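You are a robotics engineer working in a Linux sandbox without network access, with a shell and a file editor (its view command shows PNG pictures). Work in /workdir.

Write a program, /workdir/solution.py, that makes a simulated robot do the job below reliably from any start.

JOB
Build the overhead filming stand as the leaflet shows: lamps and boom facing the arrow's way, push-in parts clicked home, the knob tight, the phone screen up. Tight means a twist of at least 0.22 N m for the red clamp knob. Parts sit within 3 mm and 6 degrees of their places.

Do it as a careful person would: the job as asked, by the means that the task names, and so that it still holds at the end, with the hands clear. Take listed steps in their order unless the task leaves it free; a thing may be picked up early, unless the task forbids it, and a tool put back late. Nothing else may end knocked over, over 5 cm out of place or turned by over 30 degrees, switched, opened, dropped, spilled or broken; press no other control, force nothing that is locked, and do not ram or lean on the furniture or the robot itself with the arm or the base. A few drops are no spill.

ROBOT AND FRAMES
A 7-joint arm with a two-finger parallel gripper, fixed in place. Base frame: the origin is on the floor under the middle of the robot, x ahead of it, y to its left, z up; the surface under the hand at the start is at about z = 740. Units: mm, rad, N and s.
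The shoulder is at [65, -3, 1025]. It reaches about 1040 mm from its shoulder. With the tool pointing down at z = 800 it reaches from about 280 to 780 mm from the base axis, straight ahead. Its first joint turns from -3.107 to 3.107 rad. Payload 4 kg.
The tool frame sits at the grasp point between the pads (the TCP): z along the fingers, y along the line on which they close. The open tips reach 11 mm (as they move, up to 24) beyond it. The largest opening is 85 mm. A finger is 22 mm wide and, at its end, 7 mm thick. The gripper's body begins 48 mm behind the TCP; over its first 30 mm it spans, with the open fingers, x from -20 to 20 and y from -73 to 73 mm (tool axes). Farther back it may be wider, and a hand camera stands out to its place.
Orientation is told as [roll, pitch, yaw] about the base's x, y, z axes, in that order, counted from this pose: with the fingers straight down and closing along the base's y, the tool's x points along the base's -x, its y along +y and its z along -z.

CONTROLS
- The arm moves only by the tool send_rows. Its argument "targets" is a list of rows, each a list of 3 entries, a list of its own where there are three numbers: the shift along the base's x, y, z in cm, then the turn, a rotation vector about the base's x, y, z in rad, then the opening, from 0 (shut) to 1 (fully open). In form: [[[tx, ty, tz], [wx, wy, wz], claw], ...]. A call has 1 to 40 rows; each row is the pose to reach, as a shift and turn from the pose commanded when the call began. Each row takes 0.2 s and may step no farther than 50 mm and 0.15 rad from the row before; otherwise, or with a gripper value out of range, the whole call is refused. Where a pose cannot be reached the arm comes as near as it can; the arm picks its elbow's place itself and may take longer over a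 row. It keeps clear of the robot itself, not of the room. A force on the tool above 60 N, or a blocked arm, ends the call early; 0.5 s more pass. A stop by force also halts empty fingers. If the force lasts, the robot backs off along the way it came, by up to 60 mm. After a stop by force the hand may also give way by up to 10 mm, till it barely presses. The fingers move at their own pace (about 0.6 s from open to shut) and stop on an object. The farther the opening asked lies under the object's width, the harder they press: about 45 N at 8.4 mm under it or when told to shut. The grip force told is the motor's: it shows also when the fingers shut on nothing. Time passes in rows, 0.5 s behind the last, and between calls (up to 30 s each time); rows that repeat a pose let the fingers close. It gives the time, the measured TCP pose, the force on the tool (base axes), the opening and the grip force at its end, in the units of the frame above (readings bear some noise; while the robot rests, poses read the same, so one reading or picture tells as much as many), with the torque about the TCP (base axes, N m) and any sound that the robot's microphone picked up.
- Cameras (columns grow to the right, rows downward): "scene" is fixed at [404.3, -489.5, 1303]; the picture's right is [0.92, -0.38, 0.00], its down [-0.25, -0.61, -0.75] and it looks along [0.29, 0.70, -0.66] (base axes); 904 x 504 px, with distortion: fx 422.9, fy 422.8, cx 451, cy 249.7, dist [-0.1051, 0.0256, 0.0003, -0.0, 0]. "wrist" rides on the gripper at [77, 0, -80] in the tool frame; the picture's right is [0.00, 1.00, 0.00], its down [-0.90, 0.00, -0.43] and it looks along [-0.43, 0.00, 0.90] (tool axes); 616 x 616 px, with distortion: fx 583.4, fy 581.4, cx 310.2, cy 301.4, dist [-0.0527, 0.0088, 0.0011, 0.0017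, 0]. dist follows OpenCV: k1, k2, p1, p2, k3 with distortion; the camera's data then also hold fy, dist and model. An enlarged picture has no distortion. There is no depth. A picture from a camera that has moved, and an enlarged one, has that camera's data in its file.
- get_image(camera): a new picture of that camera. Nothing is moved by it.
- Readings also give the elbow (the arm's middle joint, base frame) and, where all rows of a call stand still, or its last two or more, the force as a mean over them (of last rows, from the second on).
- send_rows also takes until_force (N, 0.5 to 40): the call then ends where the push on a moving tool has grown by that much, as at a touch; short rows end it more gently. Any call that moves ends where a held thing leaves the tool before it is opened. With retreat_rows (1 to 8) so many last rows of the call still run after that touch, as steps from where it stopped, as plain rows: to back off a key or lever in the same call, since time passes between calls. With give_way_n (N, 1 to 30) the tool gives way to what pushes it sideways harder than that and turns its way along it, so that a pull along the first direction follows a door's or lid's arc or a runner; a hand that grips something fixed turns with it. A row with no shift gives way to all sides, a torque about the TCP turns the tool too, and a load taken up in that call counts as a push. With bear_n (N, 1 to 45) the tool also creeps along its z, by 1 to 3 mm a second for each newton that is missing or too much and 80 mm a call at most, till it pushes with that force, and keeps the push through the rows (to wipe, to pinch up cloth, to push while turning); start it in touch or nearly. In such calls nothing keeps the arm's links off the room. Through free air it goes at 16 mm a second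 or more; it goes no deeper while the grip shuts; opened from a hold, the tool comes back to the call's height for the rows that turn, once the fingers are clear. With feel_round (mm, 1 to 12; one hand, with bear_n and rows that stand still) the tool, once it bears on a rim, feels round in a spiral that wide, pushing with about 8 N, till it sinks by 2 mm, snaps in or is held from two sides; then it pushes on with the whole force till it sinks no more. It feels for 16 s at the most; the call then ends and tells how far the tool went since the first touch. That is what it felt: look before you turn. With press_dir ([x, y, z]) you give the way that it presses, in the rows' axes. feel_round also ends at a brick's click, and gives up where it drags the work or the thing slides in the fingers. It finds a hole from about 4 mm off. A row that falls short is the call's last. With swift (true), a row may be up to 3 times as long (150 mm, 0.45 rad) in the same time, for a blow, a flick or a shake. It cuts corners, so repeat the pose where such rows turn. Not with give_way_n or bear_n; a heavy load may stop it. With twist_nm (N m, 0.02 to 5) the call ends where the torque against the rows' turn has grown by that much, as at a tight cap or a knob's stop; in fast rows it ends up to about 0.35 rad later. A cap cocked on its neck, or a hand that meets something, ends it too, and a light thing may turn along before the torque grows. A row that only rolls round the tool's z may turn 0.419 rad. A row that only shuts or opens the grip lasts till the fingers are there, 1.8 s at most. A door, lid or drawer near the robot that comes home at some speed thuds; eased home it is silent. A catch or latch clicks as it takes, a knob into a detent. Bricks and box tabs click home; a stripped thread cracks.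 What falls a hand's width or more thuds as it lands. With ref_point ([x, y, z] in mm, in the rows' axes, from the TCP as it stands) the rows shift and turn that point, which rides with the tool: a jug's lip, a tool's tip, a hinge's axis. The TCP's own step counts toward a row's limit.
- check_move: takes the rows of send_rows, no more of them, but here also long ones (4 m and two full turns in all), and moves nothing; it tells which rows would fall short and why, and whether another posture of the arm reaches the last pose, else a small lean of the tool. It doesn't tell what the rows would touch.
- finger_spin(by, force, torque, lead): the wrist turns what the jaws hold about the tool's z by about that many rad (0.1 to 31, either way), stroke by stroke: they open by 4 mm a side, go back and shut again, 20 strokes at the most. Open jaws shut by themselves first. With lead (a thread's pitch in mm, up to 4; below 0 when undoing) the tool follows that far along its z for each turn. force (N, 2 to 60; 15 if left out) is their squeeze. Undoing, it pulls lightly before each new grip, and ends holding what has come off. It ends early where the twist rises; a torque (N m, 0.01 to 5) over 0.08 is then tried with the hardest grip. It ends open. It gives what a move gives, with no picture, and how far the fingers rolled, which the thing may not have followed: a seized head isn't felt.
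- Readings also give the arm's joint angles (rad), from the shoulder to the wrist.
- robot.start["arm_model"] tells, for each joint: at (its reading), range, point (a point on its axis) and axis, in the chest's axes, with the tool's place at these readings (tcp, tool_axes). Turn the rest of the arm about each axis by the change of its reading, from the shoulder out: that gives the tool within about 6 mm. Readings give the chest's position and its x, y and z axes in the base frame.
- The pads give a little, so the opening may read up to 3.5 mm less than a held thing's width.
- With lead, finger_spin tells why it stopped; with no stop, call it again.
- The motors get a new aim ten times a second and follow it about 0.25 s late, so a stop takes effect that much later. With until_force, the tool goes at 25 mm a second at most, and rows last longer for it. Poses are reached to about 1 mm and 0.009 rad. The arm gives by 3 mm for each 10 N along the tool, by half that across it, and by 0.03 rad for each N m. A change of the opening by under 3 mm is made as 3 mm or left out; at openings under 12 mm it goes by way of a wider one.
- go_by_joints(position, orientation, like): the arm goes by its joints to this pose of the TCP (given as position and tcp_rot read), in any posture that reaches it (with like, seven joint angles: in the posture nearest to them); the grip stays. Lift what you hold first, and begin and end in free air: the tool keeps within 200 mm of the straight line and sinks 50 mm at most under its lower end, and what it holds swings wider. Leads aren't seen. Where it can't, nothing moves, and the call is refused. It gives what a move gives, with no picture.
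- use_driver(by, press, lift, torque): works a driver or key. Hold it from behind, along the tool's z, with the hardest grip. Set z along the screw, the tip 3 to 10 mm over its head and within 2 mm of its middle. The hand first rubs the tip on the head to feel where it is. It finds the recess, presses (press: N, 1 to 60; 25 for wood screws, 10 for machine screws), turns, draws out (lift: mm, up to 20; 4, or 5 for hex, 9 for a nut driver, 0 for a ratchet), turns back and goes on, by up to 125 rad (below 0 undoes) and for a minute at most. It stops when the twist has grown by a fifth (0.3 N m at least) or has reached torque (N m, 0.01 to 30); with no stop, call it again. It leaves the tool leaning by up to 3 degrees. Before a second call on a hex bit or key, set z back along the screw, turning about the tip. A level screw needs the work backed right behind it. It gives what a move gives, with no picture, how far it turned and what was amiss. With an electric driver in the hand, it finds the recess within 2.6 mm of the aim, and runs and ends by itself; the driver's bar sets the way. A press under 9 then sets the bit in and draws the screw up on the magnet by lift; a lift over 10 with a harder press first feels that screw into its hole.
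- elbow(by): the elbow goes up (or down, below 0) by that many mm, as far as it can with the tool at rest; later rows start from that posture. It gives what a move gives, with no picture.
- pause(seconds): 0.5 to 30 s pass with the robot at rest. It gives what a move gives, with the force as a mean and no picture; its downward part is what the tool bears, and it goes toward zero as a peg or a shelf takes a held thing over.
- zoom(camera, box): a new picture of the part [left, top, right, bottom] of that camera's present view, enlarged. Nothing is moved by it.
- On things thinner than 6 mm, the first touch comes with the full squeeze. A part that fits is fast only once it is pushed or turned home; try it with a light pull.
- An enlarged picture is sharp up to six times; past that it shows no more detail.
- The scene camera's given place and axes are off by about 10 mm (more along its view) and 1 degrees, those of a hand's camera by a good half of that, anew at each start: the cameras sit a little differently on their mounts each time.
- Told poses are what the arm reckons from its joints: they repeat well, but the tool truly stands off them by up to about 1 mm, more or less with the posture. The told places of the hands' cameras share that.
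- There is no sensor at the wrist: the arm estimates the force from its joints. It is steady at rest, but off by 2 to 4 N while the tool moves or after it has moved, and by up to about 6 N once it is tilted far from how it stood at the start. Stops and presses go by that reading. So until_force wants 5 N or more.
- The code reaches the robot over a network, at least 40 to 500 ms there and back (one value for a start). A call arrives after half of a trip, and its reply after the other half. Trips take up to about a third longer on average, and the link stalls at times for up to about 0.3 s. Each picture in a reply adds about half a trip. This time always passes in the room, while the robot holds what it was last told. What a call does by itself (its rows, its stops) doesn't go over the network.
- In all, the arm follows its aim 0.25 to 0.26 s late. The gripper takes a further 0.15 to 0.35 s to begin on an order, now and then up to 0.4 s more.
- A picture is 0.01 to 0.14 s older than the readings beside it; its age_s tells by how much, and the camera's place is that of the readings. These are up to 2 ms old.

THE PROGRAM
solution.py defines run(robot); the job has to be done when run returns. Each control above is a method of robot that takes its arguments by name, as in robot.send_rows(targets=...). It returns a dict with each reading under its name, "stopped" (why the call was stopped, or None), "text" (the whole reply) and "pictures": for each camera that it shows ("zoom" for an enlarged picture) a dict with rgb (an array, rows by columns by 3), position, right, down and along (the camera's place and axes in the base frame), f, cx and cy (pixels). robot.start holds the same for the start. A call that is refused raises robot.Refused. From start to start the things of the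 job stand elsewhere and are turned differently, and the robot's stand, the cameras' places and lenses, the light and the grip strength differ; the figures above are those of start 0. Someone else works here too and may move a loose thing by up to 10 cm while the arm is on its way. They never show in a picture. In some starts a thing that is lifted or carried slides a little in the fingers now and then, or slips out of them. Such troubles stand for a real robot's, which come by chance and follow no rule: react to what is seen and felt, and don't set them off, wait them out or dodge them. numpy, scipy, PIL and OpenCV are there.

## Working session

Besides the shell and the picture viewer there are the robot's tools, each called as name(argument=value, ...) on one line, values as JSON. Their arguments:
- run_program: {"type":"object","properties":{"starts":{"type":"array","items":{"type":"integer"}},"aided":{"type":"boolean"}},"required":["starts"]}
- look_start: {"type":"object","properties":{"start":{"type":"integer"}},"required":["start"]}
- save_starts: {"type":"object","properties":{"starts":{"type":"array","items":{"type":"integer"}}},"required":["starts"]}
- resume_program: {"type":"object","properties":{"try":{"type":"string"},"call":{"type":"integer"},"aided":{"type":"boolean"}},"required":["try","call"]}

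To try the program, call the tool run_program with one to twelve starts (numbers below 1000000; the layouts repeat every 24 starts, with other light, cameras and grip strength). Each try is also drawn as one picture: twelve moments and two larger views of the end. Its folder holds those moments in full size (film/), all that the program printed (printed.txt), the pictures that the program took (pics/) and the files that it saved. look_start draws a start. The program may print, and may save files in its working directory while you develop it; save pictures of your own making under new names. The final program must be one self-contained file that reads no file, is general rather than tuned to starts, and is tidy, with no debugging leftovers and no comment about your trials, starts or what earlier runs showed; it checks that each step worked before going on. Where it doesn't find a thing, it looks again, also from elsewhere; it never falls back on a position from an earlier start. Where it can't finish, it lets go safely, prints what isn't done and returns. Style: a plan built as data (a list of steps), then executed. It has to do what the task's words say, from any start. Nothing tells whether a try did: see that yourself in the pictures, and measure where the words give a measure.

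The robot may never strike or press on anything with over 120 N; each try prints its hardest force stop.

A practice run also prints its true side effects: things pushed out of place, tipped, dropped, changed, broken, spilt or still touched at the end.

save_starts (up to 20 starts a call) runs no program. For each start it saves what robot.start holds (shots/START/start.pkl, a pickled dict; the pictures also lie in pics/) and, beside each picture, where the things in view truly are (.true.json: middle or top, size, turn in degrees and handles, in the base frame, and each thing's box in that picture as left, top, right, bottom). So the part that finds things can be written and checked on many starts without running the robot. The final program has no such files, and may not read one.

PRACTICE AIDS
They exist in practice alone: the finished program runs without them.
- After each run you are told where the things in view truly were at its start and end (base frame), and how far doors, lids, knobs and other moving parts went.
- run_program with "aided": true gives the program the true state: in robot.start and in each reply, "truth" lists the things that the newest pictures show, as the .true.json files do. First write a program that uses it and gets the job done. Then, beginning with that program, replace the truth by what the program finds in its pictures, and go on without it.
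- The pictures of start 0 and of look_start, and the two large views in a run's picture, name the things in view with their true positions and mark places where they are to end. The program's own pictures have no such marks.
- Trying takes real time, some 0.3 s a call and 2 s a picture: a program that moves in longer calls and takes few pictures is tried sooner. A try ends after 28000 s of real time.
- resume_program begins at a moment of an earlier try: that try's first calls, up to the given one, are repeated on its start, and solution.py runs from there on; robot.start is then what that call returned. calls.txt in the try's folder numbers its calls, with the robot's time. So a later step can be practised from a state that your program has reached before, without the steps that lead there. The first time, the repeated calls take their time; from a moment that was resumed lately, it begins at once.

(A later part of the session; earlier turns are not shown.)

```bash
cd /workdir; cat src/f_arm.py src/g_bench.py src/i_scout.py
```

```text
# ---------------------------------------------------------------- the arm

UPPER_ARM, FOREARM = 420.8, 314.4
LONGEST_REACH, SHORTEST_REACH = 730.0, 300.0
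WRIST_BEND = 1.98
GIVE = 0.6  # mm that the commanded pose runs ahead of the tool for each N of a push
SPLAY = 0.17  # the share of a downward push by which the arm also pushes away from its base


def tool_pose(reading):
    T = pose(reading["position"])
    T[:3, :3] = Rotation.from_euler("xyz", reading["tcp_rot"]).as_matrix() @ DOWN[:3, :3]
    return T


def lean_and_yaw(T):
    """The tool's turn as a lean of its z from straight down, after a turn about the vertical."""
    lean = swing(-UP, T[:3, 2])
    return lean, heading(-(pose(turn=-lean) @ T)[:3, 0])


def leaning(position, lean, yaw):
    return pose(position, lean) @ spin(yaw) @ DOWN


def between(A, B, extra_turns=0, step=40.0, turn=0.13):
    """Poses from A (left out) to B. The way bends round the robot, and may add full turns of yaw."""
    (lean_a, yaw_a), (lean_b, yaw_b) = lean_and_yaw(A), lean_and_yaw(B)
    a, b = A[:3, 3], B[:3, 3]
    yaw = wrap(yaw_b - yaw_a) + 2 * PI * extra_turns
    sweep = wrap(heading(b) - heading(a))
    sweep *= abs(sweep) > 0.3
    end = apply(spin(-sweep), b)
    count = int(max((length(end - a) + abs(sweep) * 800) / step, (abs(yaw) + length(lean_b - lean_a)) / turn)) + 1
    return [leaning(apply(spin(u * sweep), a + u * (end - a)), lean_a + u * (lean_b - lean_a), yaw_a + u * yaw)
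            for u in np.arange(1, count + 1) / count]


class Arm:
    """The robot's controls, in terms of tool poses.

    aim is the commanded pose, load the held part, grip the tool's pose in that part's frame, width the
    opening at which it was taken; snaps and pops count the push fits that were heard to go home and to let go.
    """

    def __init__(self, robot):
        self.robot = robot
        self.reading = robot.start
        self.aim = tool_pose(robot.start)
        self.opening = OPEN
        self.load = self.grip = None
        self.width = self.snaps = self.pops = 0
        self.mount = np.eye(4)
        self.lens = View(robot.start["pictures"]["wrist"])
        chest = np.array(robot.start["chest position"], float)
        self.shoulder = chest + np.array(robot.start["arm_model"]["point"][0]) * [1, 1, 0]

    @property
    def tool(self):
        return tool_pose(self.reading)

    @property
    def gap(self):
        return self.reading["finger_gap"]

    def posture(self, T):
        """Wrist, elbow and spare reach in mm for a tool pose, with the elbow straight up."""
        wrist = T[:3, 3] - WRIST * T[:3, 2]
        far = length(wrist - self.shoulder)
        out = (wrist - self.shoulder) / far
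        along = min((far ** 2 + UPPER_ARM ** 2 - FOREARM ** 2) / (2 * far), UPPER_ARM)
        elbow = self.shoulder + along * out + np.sqrt(UPPER_ARM ** 2 - along ** 2) * unit(UP - out[2] * out)
        bend = np.arccos(np.clip(unit(wrist - elbow) @ T[:3, 2], -1, 1))
        return wrist, elbow, min(LONGEST_REACH - far, far - SHORTEST_REACH, (WRIST_BEND - bend) * 150)

    def spare(self, T):
        return self.posture(T)[2]

    def roll(self, T):
        """About the last joint's angle at a tool pose."""
        wrist, elbow, _ = self.posture(T)
        side = unit(np.cross(UP, wrist - self.shoulder))
        side = pose(turn=swing(unit(wrist - elbow), T[:3, 2]))[:3, :3] @ side
        return np.arctan2(side @ T[:3, 0], -side @ T[:3, 1])

    def rows(self, poses, start):
        rows, last = [], np.zeros(3)
        for T in poses:
            turn = turn_between(start, T)
            last = min((turn + 2 * PI * k * unit(turn) for k in (0, -1, 1)), key=lambda w: length(w - last))
            rows.append([((T[:3, 3] - start[:3, 3]) / 10).tolist(), last.tolist(), self.opening / OPEN])
        return rows

    def listen(self, reply):
        heard = " ".join(re.findall(r"heard:.*", reply["text"]))
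        self.snaps += heard.count("snap")
        self.pops += heard.count("pop")
        return reply

    def send(self, poses, **options):
        """Sends rows and keeps track of the commanded pose; gives the reason if they were stopped."""
        reading = self.reading = self.listen(self.robot.send_rows(targets=self.rows(poses, self.aim), **options))
        self.aim = self.tool if reading["stopped"] or "out of reach" in reading["text"] else poses[-1]
        if self.load and (self.gap < self.width - 6 or "left the tool" in reading["text"]):
            self.width = 0
            raise Trouble(f"the {self.load.kind} slipped")
        return reading["stopped"]

    def raise_elbow(self):
        """Brings the elbow back up, as turning the tool makes it wander to the side."""
        for _ in range(4):
            height = self.reading["elbow"][2]
            sag = self.posture(self.aim)[1][2] - height
            if sag > 45:
                self.reading = self.listen(self.robot.elbow(by=float(sag)))
            if self.reading["elbow"][2] < height + 10:
                break

    def follow(self, poses):
        """Moves through free air; tells whether the arm got there."""
        poses = [*poses, poses[-1]]
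        for first in range(0, len(poses), 20):
            some = poses[first:first + 20]
            self.raise_elbow()
            if self.send(some):
                raise Trouble(f"a move was stopped: {self.reading['stopped']}")
            if self.aim is not some[-1] and not self.near(some[-1], 8, 0.015):
                break
        if not self.near(poses[-1], 2.5, 0.03) and self.near(poses[-1], 30, 0.2):
            self.aim = self.tool
            self.line(poses[-1], until_force=10)
        return self.near(poses[-1], 4, 0.04)

    def near(self, T, far, angle):
        return length((self.tool - T)[:3, 3]) < far and length(turn_between(self.tool, T)) < angle

    def line(self, goal, step=20.0, **options):
        """Moves straight to a pose; gives the reason if it is stopped."""
        return self.send([*between(self.aim, goal, step=step, turn=0.08), goal], **options)

    def open_to(self, opening):
        self.opening = min(opening, OPEN)
        self.send([self.aim] * 3)

    def bear(self, force, rows, way=-UP, **options):
        """Pushes with a force, which lasts till the next move."""
        if not self.send([self.aim] * rows, bear_n=force, press_dir=way.tolist(), **options):
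            self.aim = shifted(self.tool, GIVE * max(0, self.reading["wrist_force"][2]) * way)

    def turns_to(self, poses):
        """How many full turns must be added to a way to keep the last joint in its range."""
        angles = self.reading["joint angles"]
        now = angles[6] + wrap(self.roll(self.aim) - angles[6])
        end = now + np.unwrap([self.roll(T) for T in (self.aim, *poses)])[-1] - self.roll(self.aim)
        return -int(np.round(end / (2 * PI)))

    def view(self, picture):
        """A picture from the wrist camera. Its pose tells the tool's more finely than the readings do."""
        tool = camera_pose(picture) @ inverse(CAMERA)
        self.aim = halfway(self.aim, tool)
        return View(picture, self.mount, [(finger_shape(round(self.gap)), tool)])

    def look(self, points=None, margin=8.0):
        """A picture from the wrist camera, enlarged to the points if any are given."""
        if points is None:
            return self.view(self.listen(self.robot.get_image(camera="wrist"))["pictures"]["wrist"])
        self.lens.told, self.lens.mount = self.aim @ CAMERA, self.mount
        pixels, depth = self.lens.project(points)
        size = np.array(self.lens.rgb.shape[1::-1])
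        low, high = pixels.min(0).clip(0, size), pixels.max(0).clip(0, size)
        half = (high - low).max() / 2 + margin * self.lens.K[0, 0] / np.median(depth)
        half = np.clip(half, size.min() / 11, size.min() / 2)
        middle = ((low + high) / 2).clip(half, size - half)
        box = [int(v) for v in np.r_[middle - half, middle + half]]
        return self.view(self.listen(self.robot.zoom(camera="wrist", box=box))["pictures"]["zoom"])


def viewing(target, distance, bearing, slant):
    """The tool pose from which the camera looks at a point along a bearing, slant off the vertical."""
    T = spin(bearing) @ pose(turn=(0, CAMERA_PITCH - slant, 0)) @ DOWN
    sight = apply(spin(bearing), (np.sin(slant), 0, -np.cos(slant)))
    return shifted(T, target - distance * sight - T[:3, :3] @ CAMERA[:3, 3])


# ---------------------------------------------------------------- what is on the bench

KIT = ("cradle", "boom", "phone", "knob", "weight", "weight", "lamp", "lamp", "column", "microphone")
RESTS = ([0], [PI / 2, PI], np.radians([12, 24, 36, 48, 60, 72, 81, 99]))
LEAST_MERIT, GOOD_MERIT = 0.42, 0.5
COARSE, FINE = (5, 3, 2, 1.2, 0.8), (2, 1.2, 0.7, 0.4, 0.25)


@dataclass(eq=False)
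class Part:
    kind: str
    pose: np.ndarray = None
    fitted: bool = False

    @property
    def shape(self):
        return SHAPES[self.kind]

    @property
    def middle(self):
        return apply(self.pose, self.shape.middle)


def merit(shape, T, views, others):
    """How well the views bear out a pose: above LEAST_MERIT the thing is there."""
    shares, seen = np.array([agreement(shape, T, [view], others) for view in views] or [(0, 0)]).T
    coloured, shown = colouring(shape, T, views, others)
    enough = np.sort(seen)[-2:].mean() / (3 * shape.radius)
    return shares @ seen / max(seen.sum(), 1e-6) * min(1.0, enough) * min(1.0, coloured / shown / 0.7)


def level(T):
    """The rotation vector that stands the nearest of a pose's axes upright."""
    axis = T[:3, np.abs(T[2, :3]).argmax()]
    return swing(axis * np.sign(axis[2]), UP)


def plain(kind, T):
    """Of the poses in which a round part looks the same, the one that has its y level and a weight's z up."""
    if kind not in ("microphone", "weight"):
        return T
    if kind == "weight" and T[2, 2] < 0:
        T = turned(T, PI * T[:3, 0], apply(T, SHAPES[kind].middle))
    return T @ spin(heading(T[2, :2]))


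class Bench:
    """The foot, the leaflet and the parts, as last seen."""

    def __init__(self, foot):
        self.board = foot
        self.leaflet = foot @ LEAFLET_PLACE
        self.foot = Part("foot", foot, True)
        self.parts = [self.foot, *(Part(kind) for kind in KIT)]

    def loose(self, kind=None):
        """The parts that are still to be fitted and whose places are known."""
        return [part for part in self.parts if part.pose is not None and not part.fitted and kind in (None, part.kind)]

    def missing(self):
        return [part for part in self.parts if part.pose is None]

    def others(self, *but):
        return [(part.shape, part.pose) for part in self.parts if part.pose is not None and part not in but]

    def things(self, *but):
        return [(BOARD, self.board), (LEAFLET, self.leaflet), *self.others(*but)]

    def obstacles(self, *but):
        easel = self.leaflet @ inverse(LEAFLET_PLACE)
        return [*self.things(*but), (TABLE, self.board), (WALL, self.board), (EASEL, easel)]

    def delicate(self, *but):
        """The things that a touch could knock over or push away."""
        return [(LEAFLET, self.leaflet), *((part.shape, part.pose) for part in self.loose() if part not in but)]

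    def over(self, points, shape, margin=0):
        local = apply(inverse(self.board), points)[:, :2]
        return ((local > shape.low[:2] - margin) & (local < shape.high[:2] + margin)).all(1)

    def ground(self, points):
        """The height of the table, the board, a holder or the foot's plate under points."""
        local = apply(inverse(self.board), points)
        height = np.full(len(local), -BOARD_THICKNESS)
        for solid in (*BOARD.solids, FOOT.solids[0]):
            local[:, 2] = solid.high[2] - 0.1
            height = np.where(solid.depth(local) > 0, np.maximum(height, solid.high[2]), height)
        return self.board[2, 3] + height

    def grounded(self, shape, T):
        """A pose raised or lowered until the shape touches the ground."""
        skin = apply(T, shape.skin)
        return shifted(T, np.quantile(self.ground(skin) - skin[:, 2], 0.99) * UP)

    def fit_leaflet(self, views):
        self.leaflet = fit(LEAFLET, self.leaflet, views, self.others(), (25, 18, 12, 8, 5, 3, 2, 1),
                           (np.eye(3), (30, 30, 0.1, 0.0005, 0.0005, 0.1)))

    def refit(self, part, guess, views, reaches, slack=None):
        """A part's pose near a guess, and its merit."""
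        shape, others = part.shape, self.things(part)
        views = [view for view in views if view.covers(apply(guess, shape.points[::10])).any()]
        T = fit(shape, guess, views, others, reaches, slack)
        return T, merit(shape, T, views, others)

    def yellowness(self, part, T, views):
        """Above 0 if the views show yellow where a pose has the lamp's face, below 0 if they show none."""
        yellow, shown = colouring(part.shape, T, views, self.things(part), ["yellow"])
        return 2 * yellow - shown

    def at_rest(self, part, guess, views, reaches=COARSE, slack=None):
        """Like refit, for a part that lies somewhere. Fronts and the knob's top are easily mistaken."""
        T, worth = self.refit(part, guess, views, reaches, slack)
        if part.kind in ("lamp", "phone"):
            T, worth = max((T, worth), self.refit(part, T @ spin(PI), views, reaches[-1:], slack),
                           key=lambda found: found[1] + self.yellowness(part, found[0], views))
        if part.kind == "knob" and T[2, 2] < 0:
            over = self.refit(part, turned(T, PI * T[:3, 0], apply(T, (0, 0, 8.5))), views, reaches, slack)
            T, worth = max((T, 0.9 * worth), over, key=second)
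        return plain(part.kind, T), worth * self.possible(part, T, 7)

    def settle(self, part, guess, views):
        """Like at_rest, but also tries the poses round about, as parallel edges can catch a fit."""
        shape = part.shape
        best = self.at_rest(part, guess, views)
        hops = np.diag([3, 3, 7, 0.2, 0.2, 0.2]) * np.r_[np.ones(3), np.full(3, min(1, 30 / shape.radius))]
        for hop in (*hops, *-hops):
            T = nudged(best[0], hop, apply(best[0], shape.middle))
            best = max(best, self.at_rest(part, T, views, (3, 1.5, 0.8)), key=second)
        T = turned(best[0], level(best[0]), apply(best[0], shape.middle))
        flat = max((self.at_rest(part, U, views, COARSE, (np.eye(3), (30, 30, 1, 0.001, 0.001, 0.7)))
                    for U in (T, self.grounded(shape, T))), key=second)
        return flat if flat[1] > 0.95 * best[1] else best

    def review(self, views):
        """Forgets the places of loose parts that the views should show well and do not."""
        for part in self.loose():
            close = [view for view in views if length(part.middle - view.pose[:3, 3]) < 540]
            if agreement(part.shape, part.pose, close, self.things(part))[1] > 6 * part.shape.radius:
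                if self.at_rest(part, part.pose, close, (3, 1.5, 0.8))[1] < 0.6 * LEAST_MERIT:
                    part.pose = None

    def search(self, views, rests=RESTS, least=LEAST_MERIT):
        """Looks in the views for the parts whose places are not known: upright first, then lying, then leaning."""
        ticks = np.arange(-1100, 1100, TILE)
        tiles = np.array([(x, y, self.board[2, 3]) for x in ticks for y in ticks])
        tiles = tiles[(sum(view.covers(tiles, -60) for view in views) >= 2) & self.over(tiles, TABLE, TILE / 2)]
        doubtful = []
        for tilts in rests:
            maps, cell = [], 4 if len(tilts) < 3 else 6
            for part in self.missing():
                maps = maps or [edge_maps(view, self.things(), cell + 1) for view in views]
                rough = guesses(part.kind, tilts, tiles, views, maps, self.ground, cell)
                T, worth = self.best_fit(part, rough, views, 10 * len(tilts))
                note("found", part.kind, len(tilts), worth, T is not None and apply(T, part.shape.middle))
                part.pose = T if worth > GOOD_MERIT else None
                doubtful.append((worth, part, T))
        for worth, part, T in sorted(doubtful, key=lambda found: -found[0]):
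            if worth > least and part.pose is None and self.possible(part, T, 7):
                part.pose = T

    def best_fit(self, part, rough, views, tries):
        """The best of the first few distinct guesses once they are fitted, and its merit."""
        shape, fits = part.shape, []
        ends = np.array([[0, 0, 0], [0, 0, shape.high[2]], [shape.high[0] * (part.kind == "boom"), 0, 0]])
        marks = np.array([apply(T, ends).ravel() for T in rough])
        left = np.ones(len(rough), bool)
        for _ in range(20 * tries):
            if len(fits) == tries or not left.any() or any(worth > 0.6 for _, worth in fits[:-2]):
                break
            first = left.argmax()
            possible = self.possible(part, rough[first], 11)
            left &= np.abs(marks - marks[first]).max(1) > (12 if possible else 5)
            if possible:
                fits.append(self.at_rest(part, rough[first], views))
        T, worth = max(fits, key=second, default=(None, 0))
        return self.settle(part, T, views) if worth > 0.6 * LEAST_MERIT else (T, worth)

    def possible(self, part, T, slack):
        """Whether a part could rest at a pose: borne under its middle, not inside another thing nor behind the leaflet."""
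        points, middle = apply(T, part.shape.skin), apply(T, part.shape.middle)
        if any(length(middle - apply(U, shape.middle)) < 12 for shape, U in self.others(part)):
            return False
        if (UNDER_LEAFLET.depth(apply(inverse(self.leaflet), points)[:, [1, 2, 0]]) > 0).mean() > 0.4:
            return False
        far = np.min([distances(apply(inverse(U), points), shape, slack) for shape, U in self.obstacles(part)], 0)
        touching = np.float32(points[far < slack, :2])
        return (len(touching) > 2 and far.min() > -slack
                and cv2.pointPolygonTest(cv2.convexHull(touching), tuple(middle[:2]), True) > -12)


# ---------------------------------------------------------------- looking

FOOT_VIEWS = [(0.6, 0.85), (1.6, 0.05), (PI, 0.15), (-1.6, 0.75), (-0.5, 0.4)]
SURVEY = [(330, 90, -0.6, 0.5), (170, 110, -0.5, 0.4), (10, 110, -0.3, 0.4), (-150, 110, -0.9, 0.45),
          (-300, 110, -0.2, 0.5), (-330, -120, -0.3, 0.3), (-150, -150, -0.9, 0.3), (40, -150, -0.4, 0.15),
          (260, -120, -0.9, 0.4)]
WIDE_SURVEY = [(480, 0, -0.3, 0.5), (360, 280, -0.3, 0.7), (100, 200, -1.2, 0.6), (0, 220, 0.9, 0.7),
               (-100, 220, -0.3, 0.7), (-280, 300, -0.3, 0.7), (-450, 250, -0.3, 0.6), (-520, 0, -0.3, 0.5)]
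KIT_SHAPE = Shape(FOOT.solids + BOARD.solids, 3.0)
ALL_YAWS = np.radians(np.arange(0, 360, 3))


def visit(arm, goal):
    """Moves high above the table, before anything is known of what stands on it."""
    return any(arm.follow(between(arm.aim, goal, arm.turns_to(between(arm.aim, goal)))) for _ in range(2))


def foot_guesses(arm):
    """Rough poses of the foot: from the fixed camera, then from the wrist camera all round the robot."""
    yield spot_foot(View(arm.robot.start["pictures"]["scene"]), (0, 0), 800, 6.0, ALL_YAWS, 420)[0]
    found = []
    for bearing in np.radians(np.arange(120, -121, -30)):
        target = apply(spin(bearing), (560, 0, TABLE_HEIGHT))
        visit(arm, viewing(target, 480, bearing - 0.3, 0.5))
        found.append(spot_foot(arm.look(), target, 200, 4.0, ALL_YAWS, 110))
    yield from (T for T, _ in sorted(found, key=second, reverse=True)[:3])


def find_foot(arm):
    """The foot's pose and close views of it, which also tell how the wrist camera sits on its mount."""
    visit(arm, shifted(arm.aim, max(0, 1040 - arm.aim[2, 3]) * UP))
    for foot in foot_guesses(arm):
        out = heading(foot[:3, 3])
        visit(arm, viewing(apply(foot, (0, 0, 20)), 420, out + 0.6, 0.55))
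        foot, share = fit_foot(arm.look(), foot, 90)
        if share > 0.35:
            views = []
            for aside, slant in FOOT_VIEWS:
                visit(arm, viewing(apply(foot, (0, 0, 20)), 370 if slant < 0.6 else 430, out + aside, slant))
                views.append(arm.look(apply(foot, FOOT.corners), 15))
            return guess_mount([fit_foot(view, foot, 40)[0] for view in views], views, arm.mount), views
    raise Trouble("the foot was not found")


class Scout:
    """Keeps the bench's model up to date by looking."""

    def __init__(self, arm):
        foot, close = find_foot(arm)
        self.arm, self.bench = arm, Bench(foot)
        self.planner = Planner(arm, self.bench)
        views = self.tour(SURVEY)
        self.bench.board = self.bench.foot.pose = calibrate(KIT_SHAPE, foot, close + views, arm.mount)
        self.bench.leaflet = self.bench.board @ LEAFLET_PLACE
        self.bench.fit_leaflet(views)
        self.survey(views)

    def glance(self, target, distance, aside, slant, part=None):
        self.planner.go(self.planner.vantage(target, distance, aside, slant, part))
        return self.arm.look()

    def tour(self, stops):
        return [self.glance(apply(self.bench.board, (x, y, 20)), 450, aside, slant) for x, y, aside, slant in stops]

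    def survey(self, views):
        """Searches views of the board for the missing parts, then the whole table."""
        self.bench.search(views, RESTS[:1], GOOD_MERIT)
        if self.bench.missing():
            self.bench.search(views + self.tour(WIDE_SURVEY))
        note("survey", self.bench)

    def seek(self, place=None):
        """Looks for the missing parts round a place, then everywhere."""
        bench, views = self.bench, []
        if place is not None:
            x, y, _ = apply(inverse(bench.board), place)
            views = self.tour([(x + dx, min(y + dy, 220), aside, 0.5) for dx, dy, aside in
                               ((60, 40, -1.2), (-60, 40, -0.3), (-60, -60, -1.0), (60, -60, 0.5))])
            bench.review(views)
            bench.search(views, RESTS[:2], GOOD_MERIT)
            note("seek", bench)
        if bench.missing():
            views += self.tour(SURVEY)
            bench.review(views)
            self.survey(views)

    def locate(self, part):
        """Fits a loose part anew from two sides and checks its neighbours; seeks what is no longer there."""
        place = part.middle
        views = [self.glance(place, 380, aside, 0.6, part) for aside in (-1.4, -0.25)]
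        T, worth = self.bench.settle(part, part.pose, views)
        note("locate", part, T, worth, views)
        part.pose = T if worth > LEAST_MERIT else None
        lost = len(self.bench.missing()) - (part.pose is None)
        self.bench.review(views)
        if len(self.bench.missing()) > lost:
            self.seek(place)
            return False
        return True

    def inspect(self, part, seat):
        """Fits a part near a seat from two sides, and with it the stand; gives its pose, or None if it is not there."""
        bench, slack = self.bench, (np.eye(3), (2, 2, 3, 0.03, 0.03, 0.1))
        yaws = (0, PI / 18, -PI / 18) if part.kind == "knob" else (0,)
        for sides, slant in (((-1.4, -0.25), 0.8), ((-0.8, 0.6), 0.6)):
            views = [self.glance(apply(seat, part.shape.middle), 300, aside, slant, part) for aside in sides]
            T, worth = max((bench.refit(part, seat @ pose((0, 0, up), (0, 0, yaw)), views, (3, *FINE), slack)
                            for up in (0, 4) for yaw in yaws), key=second)
            note("inspect", part, T, worth, views)
            if worth > LEAST_MERIT:
                break
        if part.kind == "lamp":
            T = max(T, T @ spin(PI), key=lambda U: bench.yellowness(part, U, views))
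        for other in bench.parts:
            if other.fitted and other is not part and other.kind in ("boom", "cradle"):
                U, good = bench.refit(other, other.pose, views, (3, *FINE), (np.eye(3), (1.5, 1.5, 0.7, 0.02, 0.02, 0.02)))
                note("stand", other, U, good, views)
                other.pose = U if good > LEAST_MERIT else other.pose
        return T if worth > LEAST_MERIT else None
```

```bash
cd /workdir; cat src/j_job.py; cat dev/x_note.py
```

```text
# ---------------------------------------------------------------- the job

@dataclass(frozen=True)
class Step:
    """Puts a part at a seat in the frame of an earlier step's part.

    The part goes depth mm in. The hand leaves it short mm above the seat, and finish names what takes it home.
    """
    name: str
    kind: str
    host: str
    seat: tuple
    depth: float
    finish: str = None
    short: float = 0.0


PLAN = [
    Step("microphone", "microphone", "foot", (-40, -43, 13), 12, "press"),
    Step("left lamp", "lamp", "foot", (44, 45, 13), 12, "press"),
    Step("right lamp", "lamp", "foot", (44, -45, 13), 12, "press"),
    Step("column", "column", "foot", (8, 0, 12), 28, "press"),
    Step("boom", "boom", "column", (0, 0, 141), 26),
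    Step("knob", "knob", "column", (0, 0, 161), 6.5, "screw", 5.5),
    Step("lower weight", "weight", "boom", (PIN, 0, 20), 34),
    Step("upper weight", "weight", "boom", (PIN, 0, 34), 20),
    Step("cradle", "cradle", "boom", (SLOT, 0, 8), 12, "press", 4.5),
    Step("phone", "phone", "cradle", (0, 0, 17), 6.5),
]
ATTEMPTS = 5
AWKWARD = 1.3
TOPS = {"microphone": 84, "lamp": 92, "column": 167.5, "knob": 14, "cradle": 17}
PUSHES = (13, 17, 21, 25, 29, 33, 38)
THREAD_PITCH = 1.25
SNUG, TIGHT = 0.12, 0.32
STRONG_DOUBT = 1.3
PRELOAD = 3.0


def alike(kind, seat):
    """The poses that are as right for a part as its seat."""
    return [seat @ spin(angle) for angle in round_about(FOLDS[kind] or 12)]


def misfit(kind, seat, T):
    """How far a part's pose is off its seat: sideways and upwards in mm, and in rad."""
    D = inverse(seat) @ T
    yaw = wrap(FOLDS[kind] * heading(D[:3, 0])) / max(FOLDS[kind], 1)
    return length(D[:2, 3]), D[2, 3], float(np.hypot(yaw, length(swing(UP, D[:3, 2]))))


class Builder:
    """Carries out steps. stand holds the parts that are at their seats, by their steps' names."""

    def __init__(self, scout):
        self.scout, self.arm, self.bench, self.planner = scout, scout.arm, scout.bench, scout.planner
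        self.stand = {"foot": self.bench.foot}
        self.checked, self.parked = {}, set()
        self.grasp = None

    def seat(self, step):
        return self.stand[step.host].pose @ pose(step.seat)

    # ------------------------------------------------------------ taking and leaving

    def close_on(self, part, grasp):
        """Looks once more from close by, then closes the fingers on a part."""
        arm, self.grasp = self.arm, grasp
        arm.opening = grasp.opening
        self.planner.go(backed(part.pose @ grasp.grip, BACK_OFF))
        view = arm.look()
        T, worth = self.bench.refit(part, part.pose, [view], FINE[:-1], (np.eye(3), (1, 1, 0.5, 0.01, 0.01, 0.03)))
        note("before grasp", part, T, worth, [view])
        if worth < 0.8 * LEAST_MERIT:
            raise Trouble(f"the {part.kind} is not where it was")
        part.pose = T
        if arm.line(part.pose @ grasp.grip, until_force=10):
            raise Trouble("the hand met something")
        arm.open_to(0)
        if not grasp.hold.width - 4 < arm.gap < max(grasp.widest, grasp.hold.width) + 2.5 + 15 * grasp.skew:
            raise Trouble(f"the fingers closed to {arm.gap} mm on the {part.kind}")
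        arm.load, arm.width, arm.grip = part, grasp.hold.width, grasp.held

    def take(self, part, grasp):
        self.close_on(part, grasp)
        self.arm.line(shifted(self.arm.aim, LIFT * UP))

    def measure(self, host=None, doubt=1.07):
        """Fits the held part and its host in one picture; tells if that worked.

        The part is taken to have slid in the fingers, or to have swung in them, only if that fits
        the picture better; for a swing, by the factor doubt.
        """
        arm, bench, part = self.arm, self.bench, self.arm.load
        view = arm.look(apply(arm.aim @ inverse(arm.grip), part.shape.corners), 22)
        tool = view.hand[0][1]

        def best(guesses, reaches, slide, swing):
            slack = tool[:3, :3], (slide, 0.7, slide, 0.01, swing, 0.015)
            return max((bench.refit(part, guess, [view], reaches, slack) for guess in guesses), key=second)

        part.pose = tool @ inverse(arm.grip)
        T, worth = best([part.pose], FINE, 1, 0.015)
        slid = best([shifted(T, by * unit(tool[:3, 2] - UP)) for by in range(-4, 21, 4)], (4, 3, *FINE), 4, 0.015)
        T, worth = slid if slid[1] > 1.07 * worth else (T, worth)
        swung = best([turned(T, by * tool[:3, 1], tool[:3, 3]) for by in (0, 0.12, -0.12, 0.3, -0.3)], (4, 3, *FINE), 3, 0.15)
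        end_hidden = part.kind in TALL and part.shape.hides(apply(inverse(T), view.pose[:3, 3]), 8.2 * np.c_[disc(2, 8), np.ones(8)]).all()
        T, worth = swung if swung[1] > (STRONG_DOUBT if end_hidden else doubt) * worth else (T, worth)
        note("in hand", part, T, worth, [view])
        if worth < 0.7 * LEAST_MERIT:
            return False
        part.pose, arm.grip = T, inverse(T) @ tool
        if host:
            T, worth = bench.refit(host, host.pose, [view], FINE, (np.eye(3), (1, 1, 0.3, 0.001, 0.001, 0.004)))
            note("host", host, T, worth, [view])
            host.pose = T if worth > 0.7 * LEAST_MERIT else host.pose
        return True

    def let_go(self):
        arm = self.arm
        arm.load.pose, arm.load = arm.tool @ inverse(arm.grip), None
        arm.open_to(arm.gap + 14)
        arm.line(backed(arm.aim, BACK_OFF))

    def set_down(self, seat):
        """Puts the held part down on the table."""
        arm = self.arm
        self.planner.go(shifted(seat @ arm.grip, HOVER * UP))
        if not self.grasp.skew:
            self.measure()
        if not arm.line(shifted(seat @ arm.grip, 6 * UP), until_force=7):
            arm.line(shifted(seat @ arm.grip, -4 * UP), step=3, until_force=6)
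        self.let_go()

    def park(self, part, most=np.inf):
        """Moves a part to an open spot, if that costs less than most."""
        grasp = self.planner.parking(part, most)
        note("park", part.kind, grasp)
        if grasp:
            self.take(part, grasp)
            self.set_down(grasp.seat)
            self.parked.add(part)
        return grasp

    # ------------------------------------------------------------ looking ahead

    def later_cost(self, part, steps):
        """What taking a part will cost once the steps before its own have made the stand bigger."""
        future = copy.copy(self.bench)
        last = max(k for k, step in enumerate(steps) if step.kind == part.kind)
        gone = {step.kind for step in steps[:last]} - {part.kind}
        future.parts = [other for other in self.bench.parts if other.fitted or other.kind not in gone]
        poses = {name: other.pose for name, other in self.stand.items()}
        for step in steps[:last]:
            poses[step.name] = poses[step.host] @ pose(step.seat)
            future.parts.append(Part(step.kind, poses[step.name], True))
        step = steps[last]
        seats = alike(part.kind, poses[step.host] @ pose(step.seat))
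        grasp = Planner(self.arm, future).grasp(part, seats, step.depth, step.short, 3 * AWKWARD)
        return grasp.cost if grasp else np.inf

    def clear_ahead(self, steps):
        """Parks the parts that the growing stand would keep the hand from."""
        for part in self.bench.loose():
            if part.kind in (*TALL, steps[0].kind) or part.pose is None:
                continue
            if part in self.checked and length(self.checked[part] - part.middle) < 6:
                continue
            cost = self.later_cost(part, steps)
            note("ahead", part.kind, cost)
            if cost > AWKWARD and self.planner.parking(part, cost - 0.5):
                while part.pose is not None and not self.scout.locate(part):
                    pass
                if part.pose is None:
                    continue
                cost = self.later_cost(part, steps)
                if cost > AWKWARD:
                    self.park(part, min(cost - 0.5, 2 * AWKWARD))
                    continue
            if cost <= AWKWARD:
                self.checked[part] = part.middle

    # ------------------------------------------------------------ putting a part in

    def choose(self, step):
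        """A part for the step and a grasp that takes it to its seat, after parking it if need be."""
        for _ in range(6):
            if not self.bench.loose(step.kind):
                self.scout.seek()
            if not self.bench.loose(step.kind):
                raise Trouble(f"no {step.kind} was found")
            if not all(part.pose is not None and self.scout.locate(part) for part in self.bench.loose(step.kind)):
                continue
            choices = [(part, self.planner.grasp(part, alike(step.kind, self.seat(step)), step.depth, step.short))
                       for part in self.bench.loose(step.kind)]
            part, grasp = min(choices, key=lambda choice: choice[1].cost if choice[1] else np.inf)
            note("grasp", grasp)
            if not grasp:
                if not any(self.park(part) for part, _ in choices):
                    break
            elif grasp.cost < 2 * AWKWARD or part in self.parked or not self.park(part, grasp.cost - AWKWARD):
                turn = inverse(self.seat(step)) @ grasp.seat
                part.pose, grasp.grip, grasp.held = part.pose @ inverse(turn), turn @ grasp.grip, turn @ grasp.held
                return part, grasp
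        raise Trouble(f"no way to take the {step.kind}")

    def insert(self, step):
        """Lines the held part up over its seat and slides it in, feeling for the hole if it stays on the rim."""
        arm, part, host = self.arm, self.arm.load, self.stand[step.host]

        def above(height):
            return shifted(self.seat(step) @ arm.grip, height * UP)

        def height():
            return arm.tool[2, 3] - above(0)[2, 3]

        pressed = step.finish == "press"
        rim = step.short + (max(3, (step.depth - step.short) / 2) if pressed else 3)
        over = above(step.depth + HOVER)
        self.planner.go(over if step.host == "foot" else over @ pose((0, 35, 0)))
        for spiral in (4, 5, 7):
            if not self.measure(host):
                raise Trouble(f"the {step.kind} is not seen in the hand")
            arm.line(above(step.depth + HOVER))
            arm.line(above(step.depth + 4), until_force=7)
            self.measure(host, STRONG_DOUBT)
            arm.line(above(step.depth + 2), until_force=7)
            arm.line(above(step.short - 2), step=5, until_force=7)
            note("lowered", height())
            if height() > rim:
                arm.bear(12, 5, feel_round=spiral)
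                arm.line(arm.tool)
                note("felt", height())
            self.measure(host, STRONG_DOUBT)
            aside, up, turn = misfit(step.kind, self.seat(step), part.pose)
            note("misfit", aside, up, turn)
            if up < rim + 0.5 and aside < 2 + 6 * pressed and turn < 0.1 + 0.1 * pressed:
                return
            arm.line(shifted(arm.aim, (step.depth - up + HOVER) * UP))
        raise Trouble(f"the {step.kind} did not go in")

    def push(self, part, way=-UP):
        """Pushes on a part's top with the shut finger tips, harder and harder until something clicks."""
        arm, snaps = self.arm, self.arm.snaps
        touch = self.planner.touch(apply(part.pose, (0, 0, TOPS[part.kind])))
        way = unit(way - SPLAY * unit(touch[:3, 3] * [1, 1, 0]))
        arm.open_to(0)
        self.planner.go(shifted(touch, 25 * UP))
        arm.look()
        arm.line(shifted(touch, 5 * UP), until_force=7)
        arm.line(shifted(touch, -7 * UP), step=4, until_force=7)
        for force in PUSHES:
            if arm.snaps == snaps:
                arm.bear(force, 12, way)
                note("pressed", force, arm.tool[2, 3] - touch[2, 3], arm.snaps, arm.pops)
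        arm.line(shifted(arm.aim, (touch[2, 3] + 40 - arm.aim[2, 3]) * UP))
        arm.open_to(OPEN)

    def clicked(self):
        """Whether all the push-in parts of the stand are home."""
        return self.arm.snaps - self.arm.pops >= sum(step.finish == "press" for step in PLAN if step.name in self.stand)

    def secure(self):
        """Pushes the column home again if work on the boom has levered it out."""
        if not self.clicked() and "column" in self.stand:
            self.push(self.stand.get("knob", self.stand["column"]))
        return self.clicked()

    def press(self, step, part):
        """Clicks a part home. On the boom the push slants towards the column, to spare that some of the leverage."""
        if not self.clicked():
            self.push(part, -UP - 0.2 * (step.host == "boom") * self.seat(step)[:3, 0])
        if not self.secure():
            self.stand.pop(step.name).fitted = False
            raise Trouble(f"the {part.kind} did not click")

    def screw(self, step, part):
        """Turns the knob down in half turns, leaning on it so that the column stays in its socket.

        The torque reading wanders while the arm moves, but its fall as the fingers open is the true twist.
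        """
        arm, seat = self.arm, self.seat(step)
        axis, at_ease = seat[:3, 3], []

        def roll(angle, sink, stride, **options):
            start, count = arm.aim, int(abs(angle) / stride) + 1
            return arm.send([shifted(turned(start, angle * u * UP, axis), -sink * u * UP)
                             for u in np.arange(1, count + 1) / count], **options)

        def torque():
            return arm.reading["ft_torque"][2]

        def twist():
            return torque() - np.median(at_ease or [0.1])

        def lean():
            arm.line(shifted(arm.aim, (level - PRELOAD - arm.aim[2, 3]) * UP))

        def tighten():
            twists = [0, 0]
            while len(twists) < 17 and min(twists[-2:]) < TIGHT + 0.04 and (len(twists) < 6 or max(twists[-2:]) > 0.15):
                roll(-0.04, 0, 0.015)
                twists.append(twist())
                note("twist", twists[-1])

        if not arm.load:
            grasp = self.planner.grasp(part, [part.pose], 0)
            if not grasp:
                raise Trouble("no way to take the knob")
            self.close_on(part, grasp)
        arm.load, level, held = None, arm.tool[2, 3], 0.0
        for _ in range(26):
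            lean()
            if held > SNUG:
                tighten()
            else:
                angle = np.clip(arm.reading["joint angles"][6] + 2.2, 0.1, PI)
                stopped = roll(-angle, THREAD_PITCH * angle / (2 * PI), 0.09, twist_nm=0.22)
                level = max(level - THREAD_PITCH * angle / (2 * PI), (seat @ arm.grip)[2, 3])
                if stopped or twist() > 0.17:
                    lean()
                    tighten()
            if abs(arm.gap - arm.width) > 4:
                break
            held = torque()
            arm.open_to(arm.width + 12)
            held -= torque()
            at_ease.append(torque())
            note("stroke", held, arm.pops, arm.tool[:3, 3] - (seat @ arm.grip)[:3, 3], arm.reading["wrist_force"], arm.gap)
            if held > TIGHT:
                arm.line(backed(arm.aim, BACK_OFF))
                return
            arm.line(shifted(arm.aim, np.r_[axis[:2], level] - arm.aim[:3, 3]))
            roll(np.round((1.5 - arm.reading["joint angles"][6]) / (PI / 6)) * PI / 6, 0, 0.3)
            arm.open_to(0)
        raise Trouble("the knob did not get tight")

    # ------------------------------------------------------------ a whole step

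    def confirm(self, step, part, slack=0.0):
        """Looks whether a part sits at its seat. If it does not, it counts as loose again."""
        seat = self.seat(step)
        if not FOLDS[step.kind] and part.pose is not None:
            seat = seat @ spin(heading((inverse(seat) @ part.pose)[:3, 0]))
        part.pose = T = self.scout.inspect(part, seat)
        if T is not None:
            aside, up, turn = misfit(step.kind, self.seat(step), T)
            note("result", aside, up, turn)
        part.fitted = T is not None and aside < 2.5 and abs(up) < 2.5 + slack and turn < 0.09
        if part.fitted:
            part.pose = T if slack or step.kind in ("boom", "cradle") else halfway(T, seat)
            self.stand[step.name] = part
        else:
            self.stand.pop(step.name, None)
        return part.fitted

    def perform(self, steps):
        step = steps[0]
        if step.name not in self.stand:
            self.clear_ahead(steps)
            part, grasp = self.choose(step)
            self.take(part, grasp)
            self.insert(step)
            self.stand[step.name], part.fitted = part, True
            if step.finish != "screw":
                self.let_go()
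        part = self.stand[step.name]
        if step.finish:
            getattr(self, step.finish)(step, part)
        if not self.secure():
            raise Trouble("the column is not home")
        if not self.confirm(step, part):
            raise Trouble(f"the {step.name} is not in its place")

    def recover(self, step):
        """Frees the hand after a trouble, and looks what has become of the part."""
        arm, place = self.arm, self.arm.tool[:3, 3]
        part = arm.load or self.stand.get(step.name)
        arm.width = 0
        arm.send([arm.aim] * 4)
        if arm.load and not part.fitted and arm.gap > 4:
            arm.width = arm.gap
            arm.line(shifted(arm.aim, (step.depth + LIFT) * UP), until_force=15)
            self.grasp.held = arm.grip
            seat = self.planner.placing(part, self.grasp, self.planner.rests(part, self.grasp, self.planner.open_spots(part)), 0, 0)[1]
            if seat is None:
                raise Trouble(f"no place to put the {part.kind} down")
            return self.set_down(seat)
        arm.load = None
        if arm.opening < arm.gap + 5:
            arm.open_to(arm.gap + 14)
        arm.line(backed(arm.aim, BACK_OFF), until_force=15)
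        arm.open_to(OPEN)
        if part and not part.fitted:
            part.pose = None
        part = part or next((lost for lost in self.bench.missing() if lost.kind == step.kind), None)
        if part and part.kind == step.kind:
            self.confirm(step, part, step.short + 2)
        if self.bench.missing():
            self.scout.seek(place)

    def attempt(self, action, *arguments):
        try:
            action(*arguments)
            return True
        except (Trouble, self.arm.robot.Refused) as trouble:
            print(f"trouble: {trouble}")
            return False

    def build(self, steps):
        """Works through the steps; gives those that are not done."""
        for k, step in enumerate(steps):
            note("STEP", PLAN.index(step))
            for _ in range(ATTEMPTS):
                if self.attempt(self.perform, steps[k:]):
                    break
                if not any(self.attempt(self.recover, step) for _ in range(3)):
                    return steps[k:]
            else:
                return steps[k:]
        return []

    def withdraw(self):
        """Sets down what the hand may still hold, right where it is, and takes the hand away."""
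        arm = self.arm
        if arm.load:
            arm.width = 0
            arm.line(shifted(arm.aim, -300 * UP), until_force=7)
            self.let_go()
        arm.open_to(OPEN)
        self.planner.go(self.planner.vantage(apply(self.bench.foot.pose, (0, 0, 100)), 450, -0.3, 0.5))


def run(robot):
    left = PLAN
    try:
        builder = Builder(Scout(Arm(robot)))
        left = builder.build(PLAN)
        builder.withdraw()
    except (Trouble, robot.Refused) as trouble:
        print(f"trouble: {trouble}")
    print("not done: " + ", ".join(step.name for step in left) if left else "the stand is built")
import pickle as _pickle, os as _os, traceback as _tb
from PIL import Image as _Image
np.set_printoptions(precision=2, suppress=True, linewidth=170)
_n = [0, 0]
_O = {}
_notes = open('notes.txt', 'w'); _print = print
def print(*a):
    _print(*a, file=_notes, flush=True)
    if str(a[0]).startswith(('trouble', 'not done', 'the stand', 'left')): _print(*a)
import time as _time
_T = {}; _t0 = _time.time(); _log = open('log.txt', 'w')
def _show(T): return f"{T[:3,3]} rpy {Rotation.from_matrix(T[:3,:3]).as_euler('xyz',degrees=True).round(1)}"
def _pack(views): return [(v.K, v.told, v.hand[0][1], v.gap, cv2.imencode('.jpg', v.rgb, [1, 95])[1]) for v in views]
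def _state():
    b, arm = _O['bench'], _O['arm']
    return dict(board=b.board, leaflet=b.leaflet, mount=arm.mount, parts=[(p.kind, p.pose, p.fitted) for p in b.parts], aim=arm.aim, gap=arm.gap, opening=arm.opening, snaps=arm.snaps, pops=arm.pops)
def note(what, *a):
    if a and isinstance(a[0], Part) and len(a) == 4:
        part, T, worth, views = a
        _n[0] += 1
        was = T if part.pose is None else part.pose
        print(f"  [{_n[0]}] {what} {part.kind} m {worth:.2f} d {T[:3,3]-was[:3,3]} {np.degrees(turn_between(was,T)).round(1)} at {_show(T)}")
        ims = []
        for v in views:
            im = v.rgb.copy()
            p = visible_edges(part.shape, T, v, _O['bench'].things(part), 500)[0]
            for q in v.project(apply(T, p))[0]:
                cv2.circle(im, tuple(int(x) for x in np.round(q * 16)), 10, (0, 255, 0), -1, cv2.LINE_AA, 4)
            ims.append(im)
        _Image.fromarray(np.hstack(ims)).save(f"n{_n[0]:03d}_{what.replace(' ','_')}_{part.kind}.jpg", quality=85)
        _pickle.dump(dict(_state(), what=what, kind=part.kind, T=T, prior=part.pose, index=_O['bench'].parts.index(part) if part in _O['bench'].parts else None, views=_pack(views)), open(f"n{_n[0]:03d}.pkl", "wb"))
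    elif a and isinstance(a[0], Bench):
        print(' ', what, '; '.join(f"{p.kind[:4]} " + ('MISSING' if p.pose is None else f"{p.middle.round().astype(int)} t{np.degrees(np.arccos(min(1,p.pose[2,2]))):.0f}") for p in a[0].parts if not p.fitted))
    elif what == 'STEP':
        B = _O['builder']
        print(f"STEP {a[0]} {PLAN[a[0]].name} after call {_n[1]} t {B.arm.reading['t']} wall {_time.time()-_t0:.0f} cpu {_time.process_time():.0f}", {k: round(v) for k, v in _T.items()})
        _pickle.dump(dict(_state(), step=a[0], call=_n[1], stand={k: B.bench.parts.index(p) for k, p in B.stand.items()}, shoulder=B.arm.shoulder,
                          lens=(B.arm.lens.K, B.arm.lens.rgb.shape)), open(f"state{a[0]}.pkl", "wb"))
    else:
        print(" ", what, *[f"cost {x.cost:.2f} w {x.hold.width} skew {x.skew:.2f} open {x.opening} grip {_show(x.grip @ DOWN)}" if isinstance(x, Grasp) else round(float(x), 2) if isinstance(x, float) else x for x in a])
def _keep(cls, name):
    old = cls.__init__
    def init(self, *a): _O[name] = self; old(self, *a)
    cls.__init__ = init
_keep(Arm, 'arm'); _keep(Bench, 'bench'); _keep(Builder, 'builder')
_view = Arm.view
def _view2(self, picture):
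    v = _view(self, picture); v.gap = self.gap; return v
Arm.view = _view2
_search = Bench.search
def _search2(self, views, *a):
    _n[0] += 1
    _pickle.dump(dict(_state(), what='search', views=_pack(views)), open(f"n{_n[0]:03d}.pkl", "wb"))
    print(f"  [{_n[0]}] search for", [p.kind for p in self.missing()], 'in', len(views), 'views')
    return _search(self, views, *a)
Bench.search = _search2
class _Spy:
    def __init__(self, robot): self._r = robot
    def __getattr__(self, name):
        f = getattr(self._r, name)
        if name in ('start', 'Refused'): return f
        def call(**k):
            t0 = _time.time(); r = f(**k); _n[1] += 1; _T[name] = _T.get(name, 0) + _time.time() - t0
            if name == 'send_rows':
                _log.write(f"{_n[1]} t {r['t']} rows {len(k['targets'])} p {r['position']} rot {r['tcp_rot']} F {r['wrist_force']} M {r['ft_torque']} gap {r['finger_gap']} q {r['joint angles']} stop {r['stopped']}\n"); _log.flush()
            opts = {a: b for a, b in k.items() if a not in ('targets', 'press_dir')}
            if name == 'send_rows':
                extra = [l for l in r['text'].split('\n') if not any(l.startswith(x) for x in ('t:', 'position', 'tcp_rot', 'wrist_force', 'ft_torque', 'finger_gap', 'grip_force', 'joint', 'elbow', 'chest', 'mean'))]
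                if 'bear_n' in opts or extra:
                    print(f"      > {_n[1]} t {r['t']} {opts} F {r['wrist_force']} Mz {r['ft_torque'][2]} gap {r['finger_gap']} p {r['position']}", ' | '.join(extra).replace("the commanded pose now lies on the row's line, as far along as the tool got", '').replace('the force on the tool changed by as much as was asked', 'force')[:260])
            return r
        return call
_run = run
def run(robot):
    robot = _Spy(robot)
    if not RESUME:
        return _run(robot)
    d = _pickle.load(open(RESUME, 'rb')); _n[1] = d['call']
    arm = Arm.__new__(Arm); _O['arm'] = arm
    arm.robot, arm.reading, arm.aim, arm.opening, arm.mount, arm.snaps, arm.pops, arm.shoulder = robot, robot.start, d['aim'], d['opening'], d['mount'], d.get('snaps', d.get('clicks')), d.get('pops', 0), d['shoulder']
    arm.load = arm.grip = None; arm.width = 0
    K, size = d['lens']
    arm.lens = View(dict(f=K[0,0], fy=K[1,1], cx=K[0,2], cy=K[1,2], rgb=np.zeros(size, np.uint8), position=[0,0,0], right=[1,0,0], down=[0,1,0], along=[0,0,1]))
    b = Bench(d['board']); b.leaflet = d['leaflet']
    for p, (k, T, f) in zip(b.parts, d['parts']): p.pose, p.fitted = T, f
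    sc = Scout.__new__(Scout); sc.arm, sc.bench, sc.planner = arm, b, Planner(arm, b)
    B = Builder(sc); B.stand = {k: b.parts[i] for k, i in d['stand'].items()}
    print('left', [s.name for s in B.build(PLAN[d['step']:])]); B.withdraw()
```

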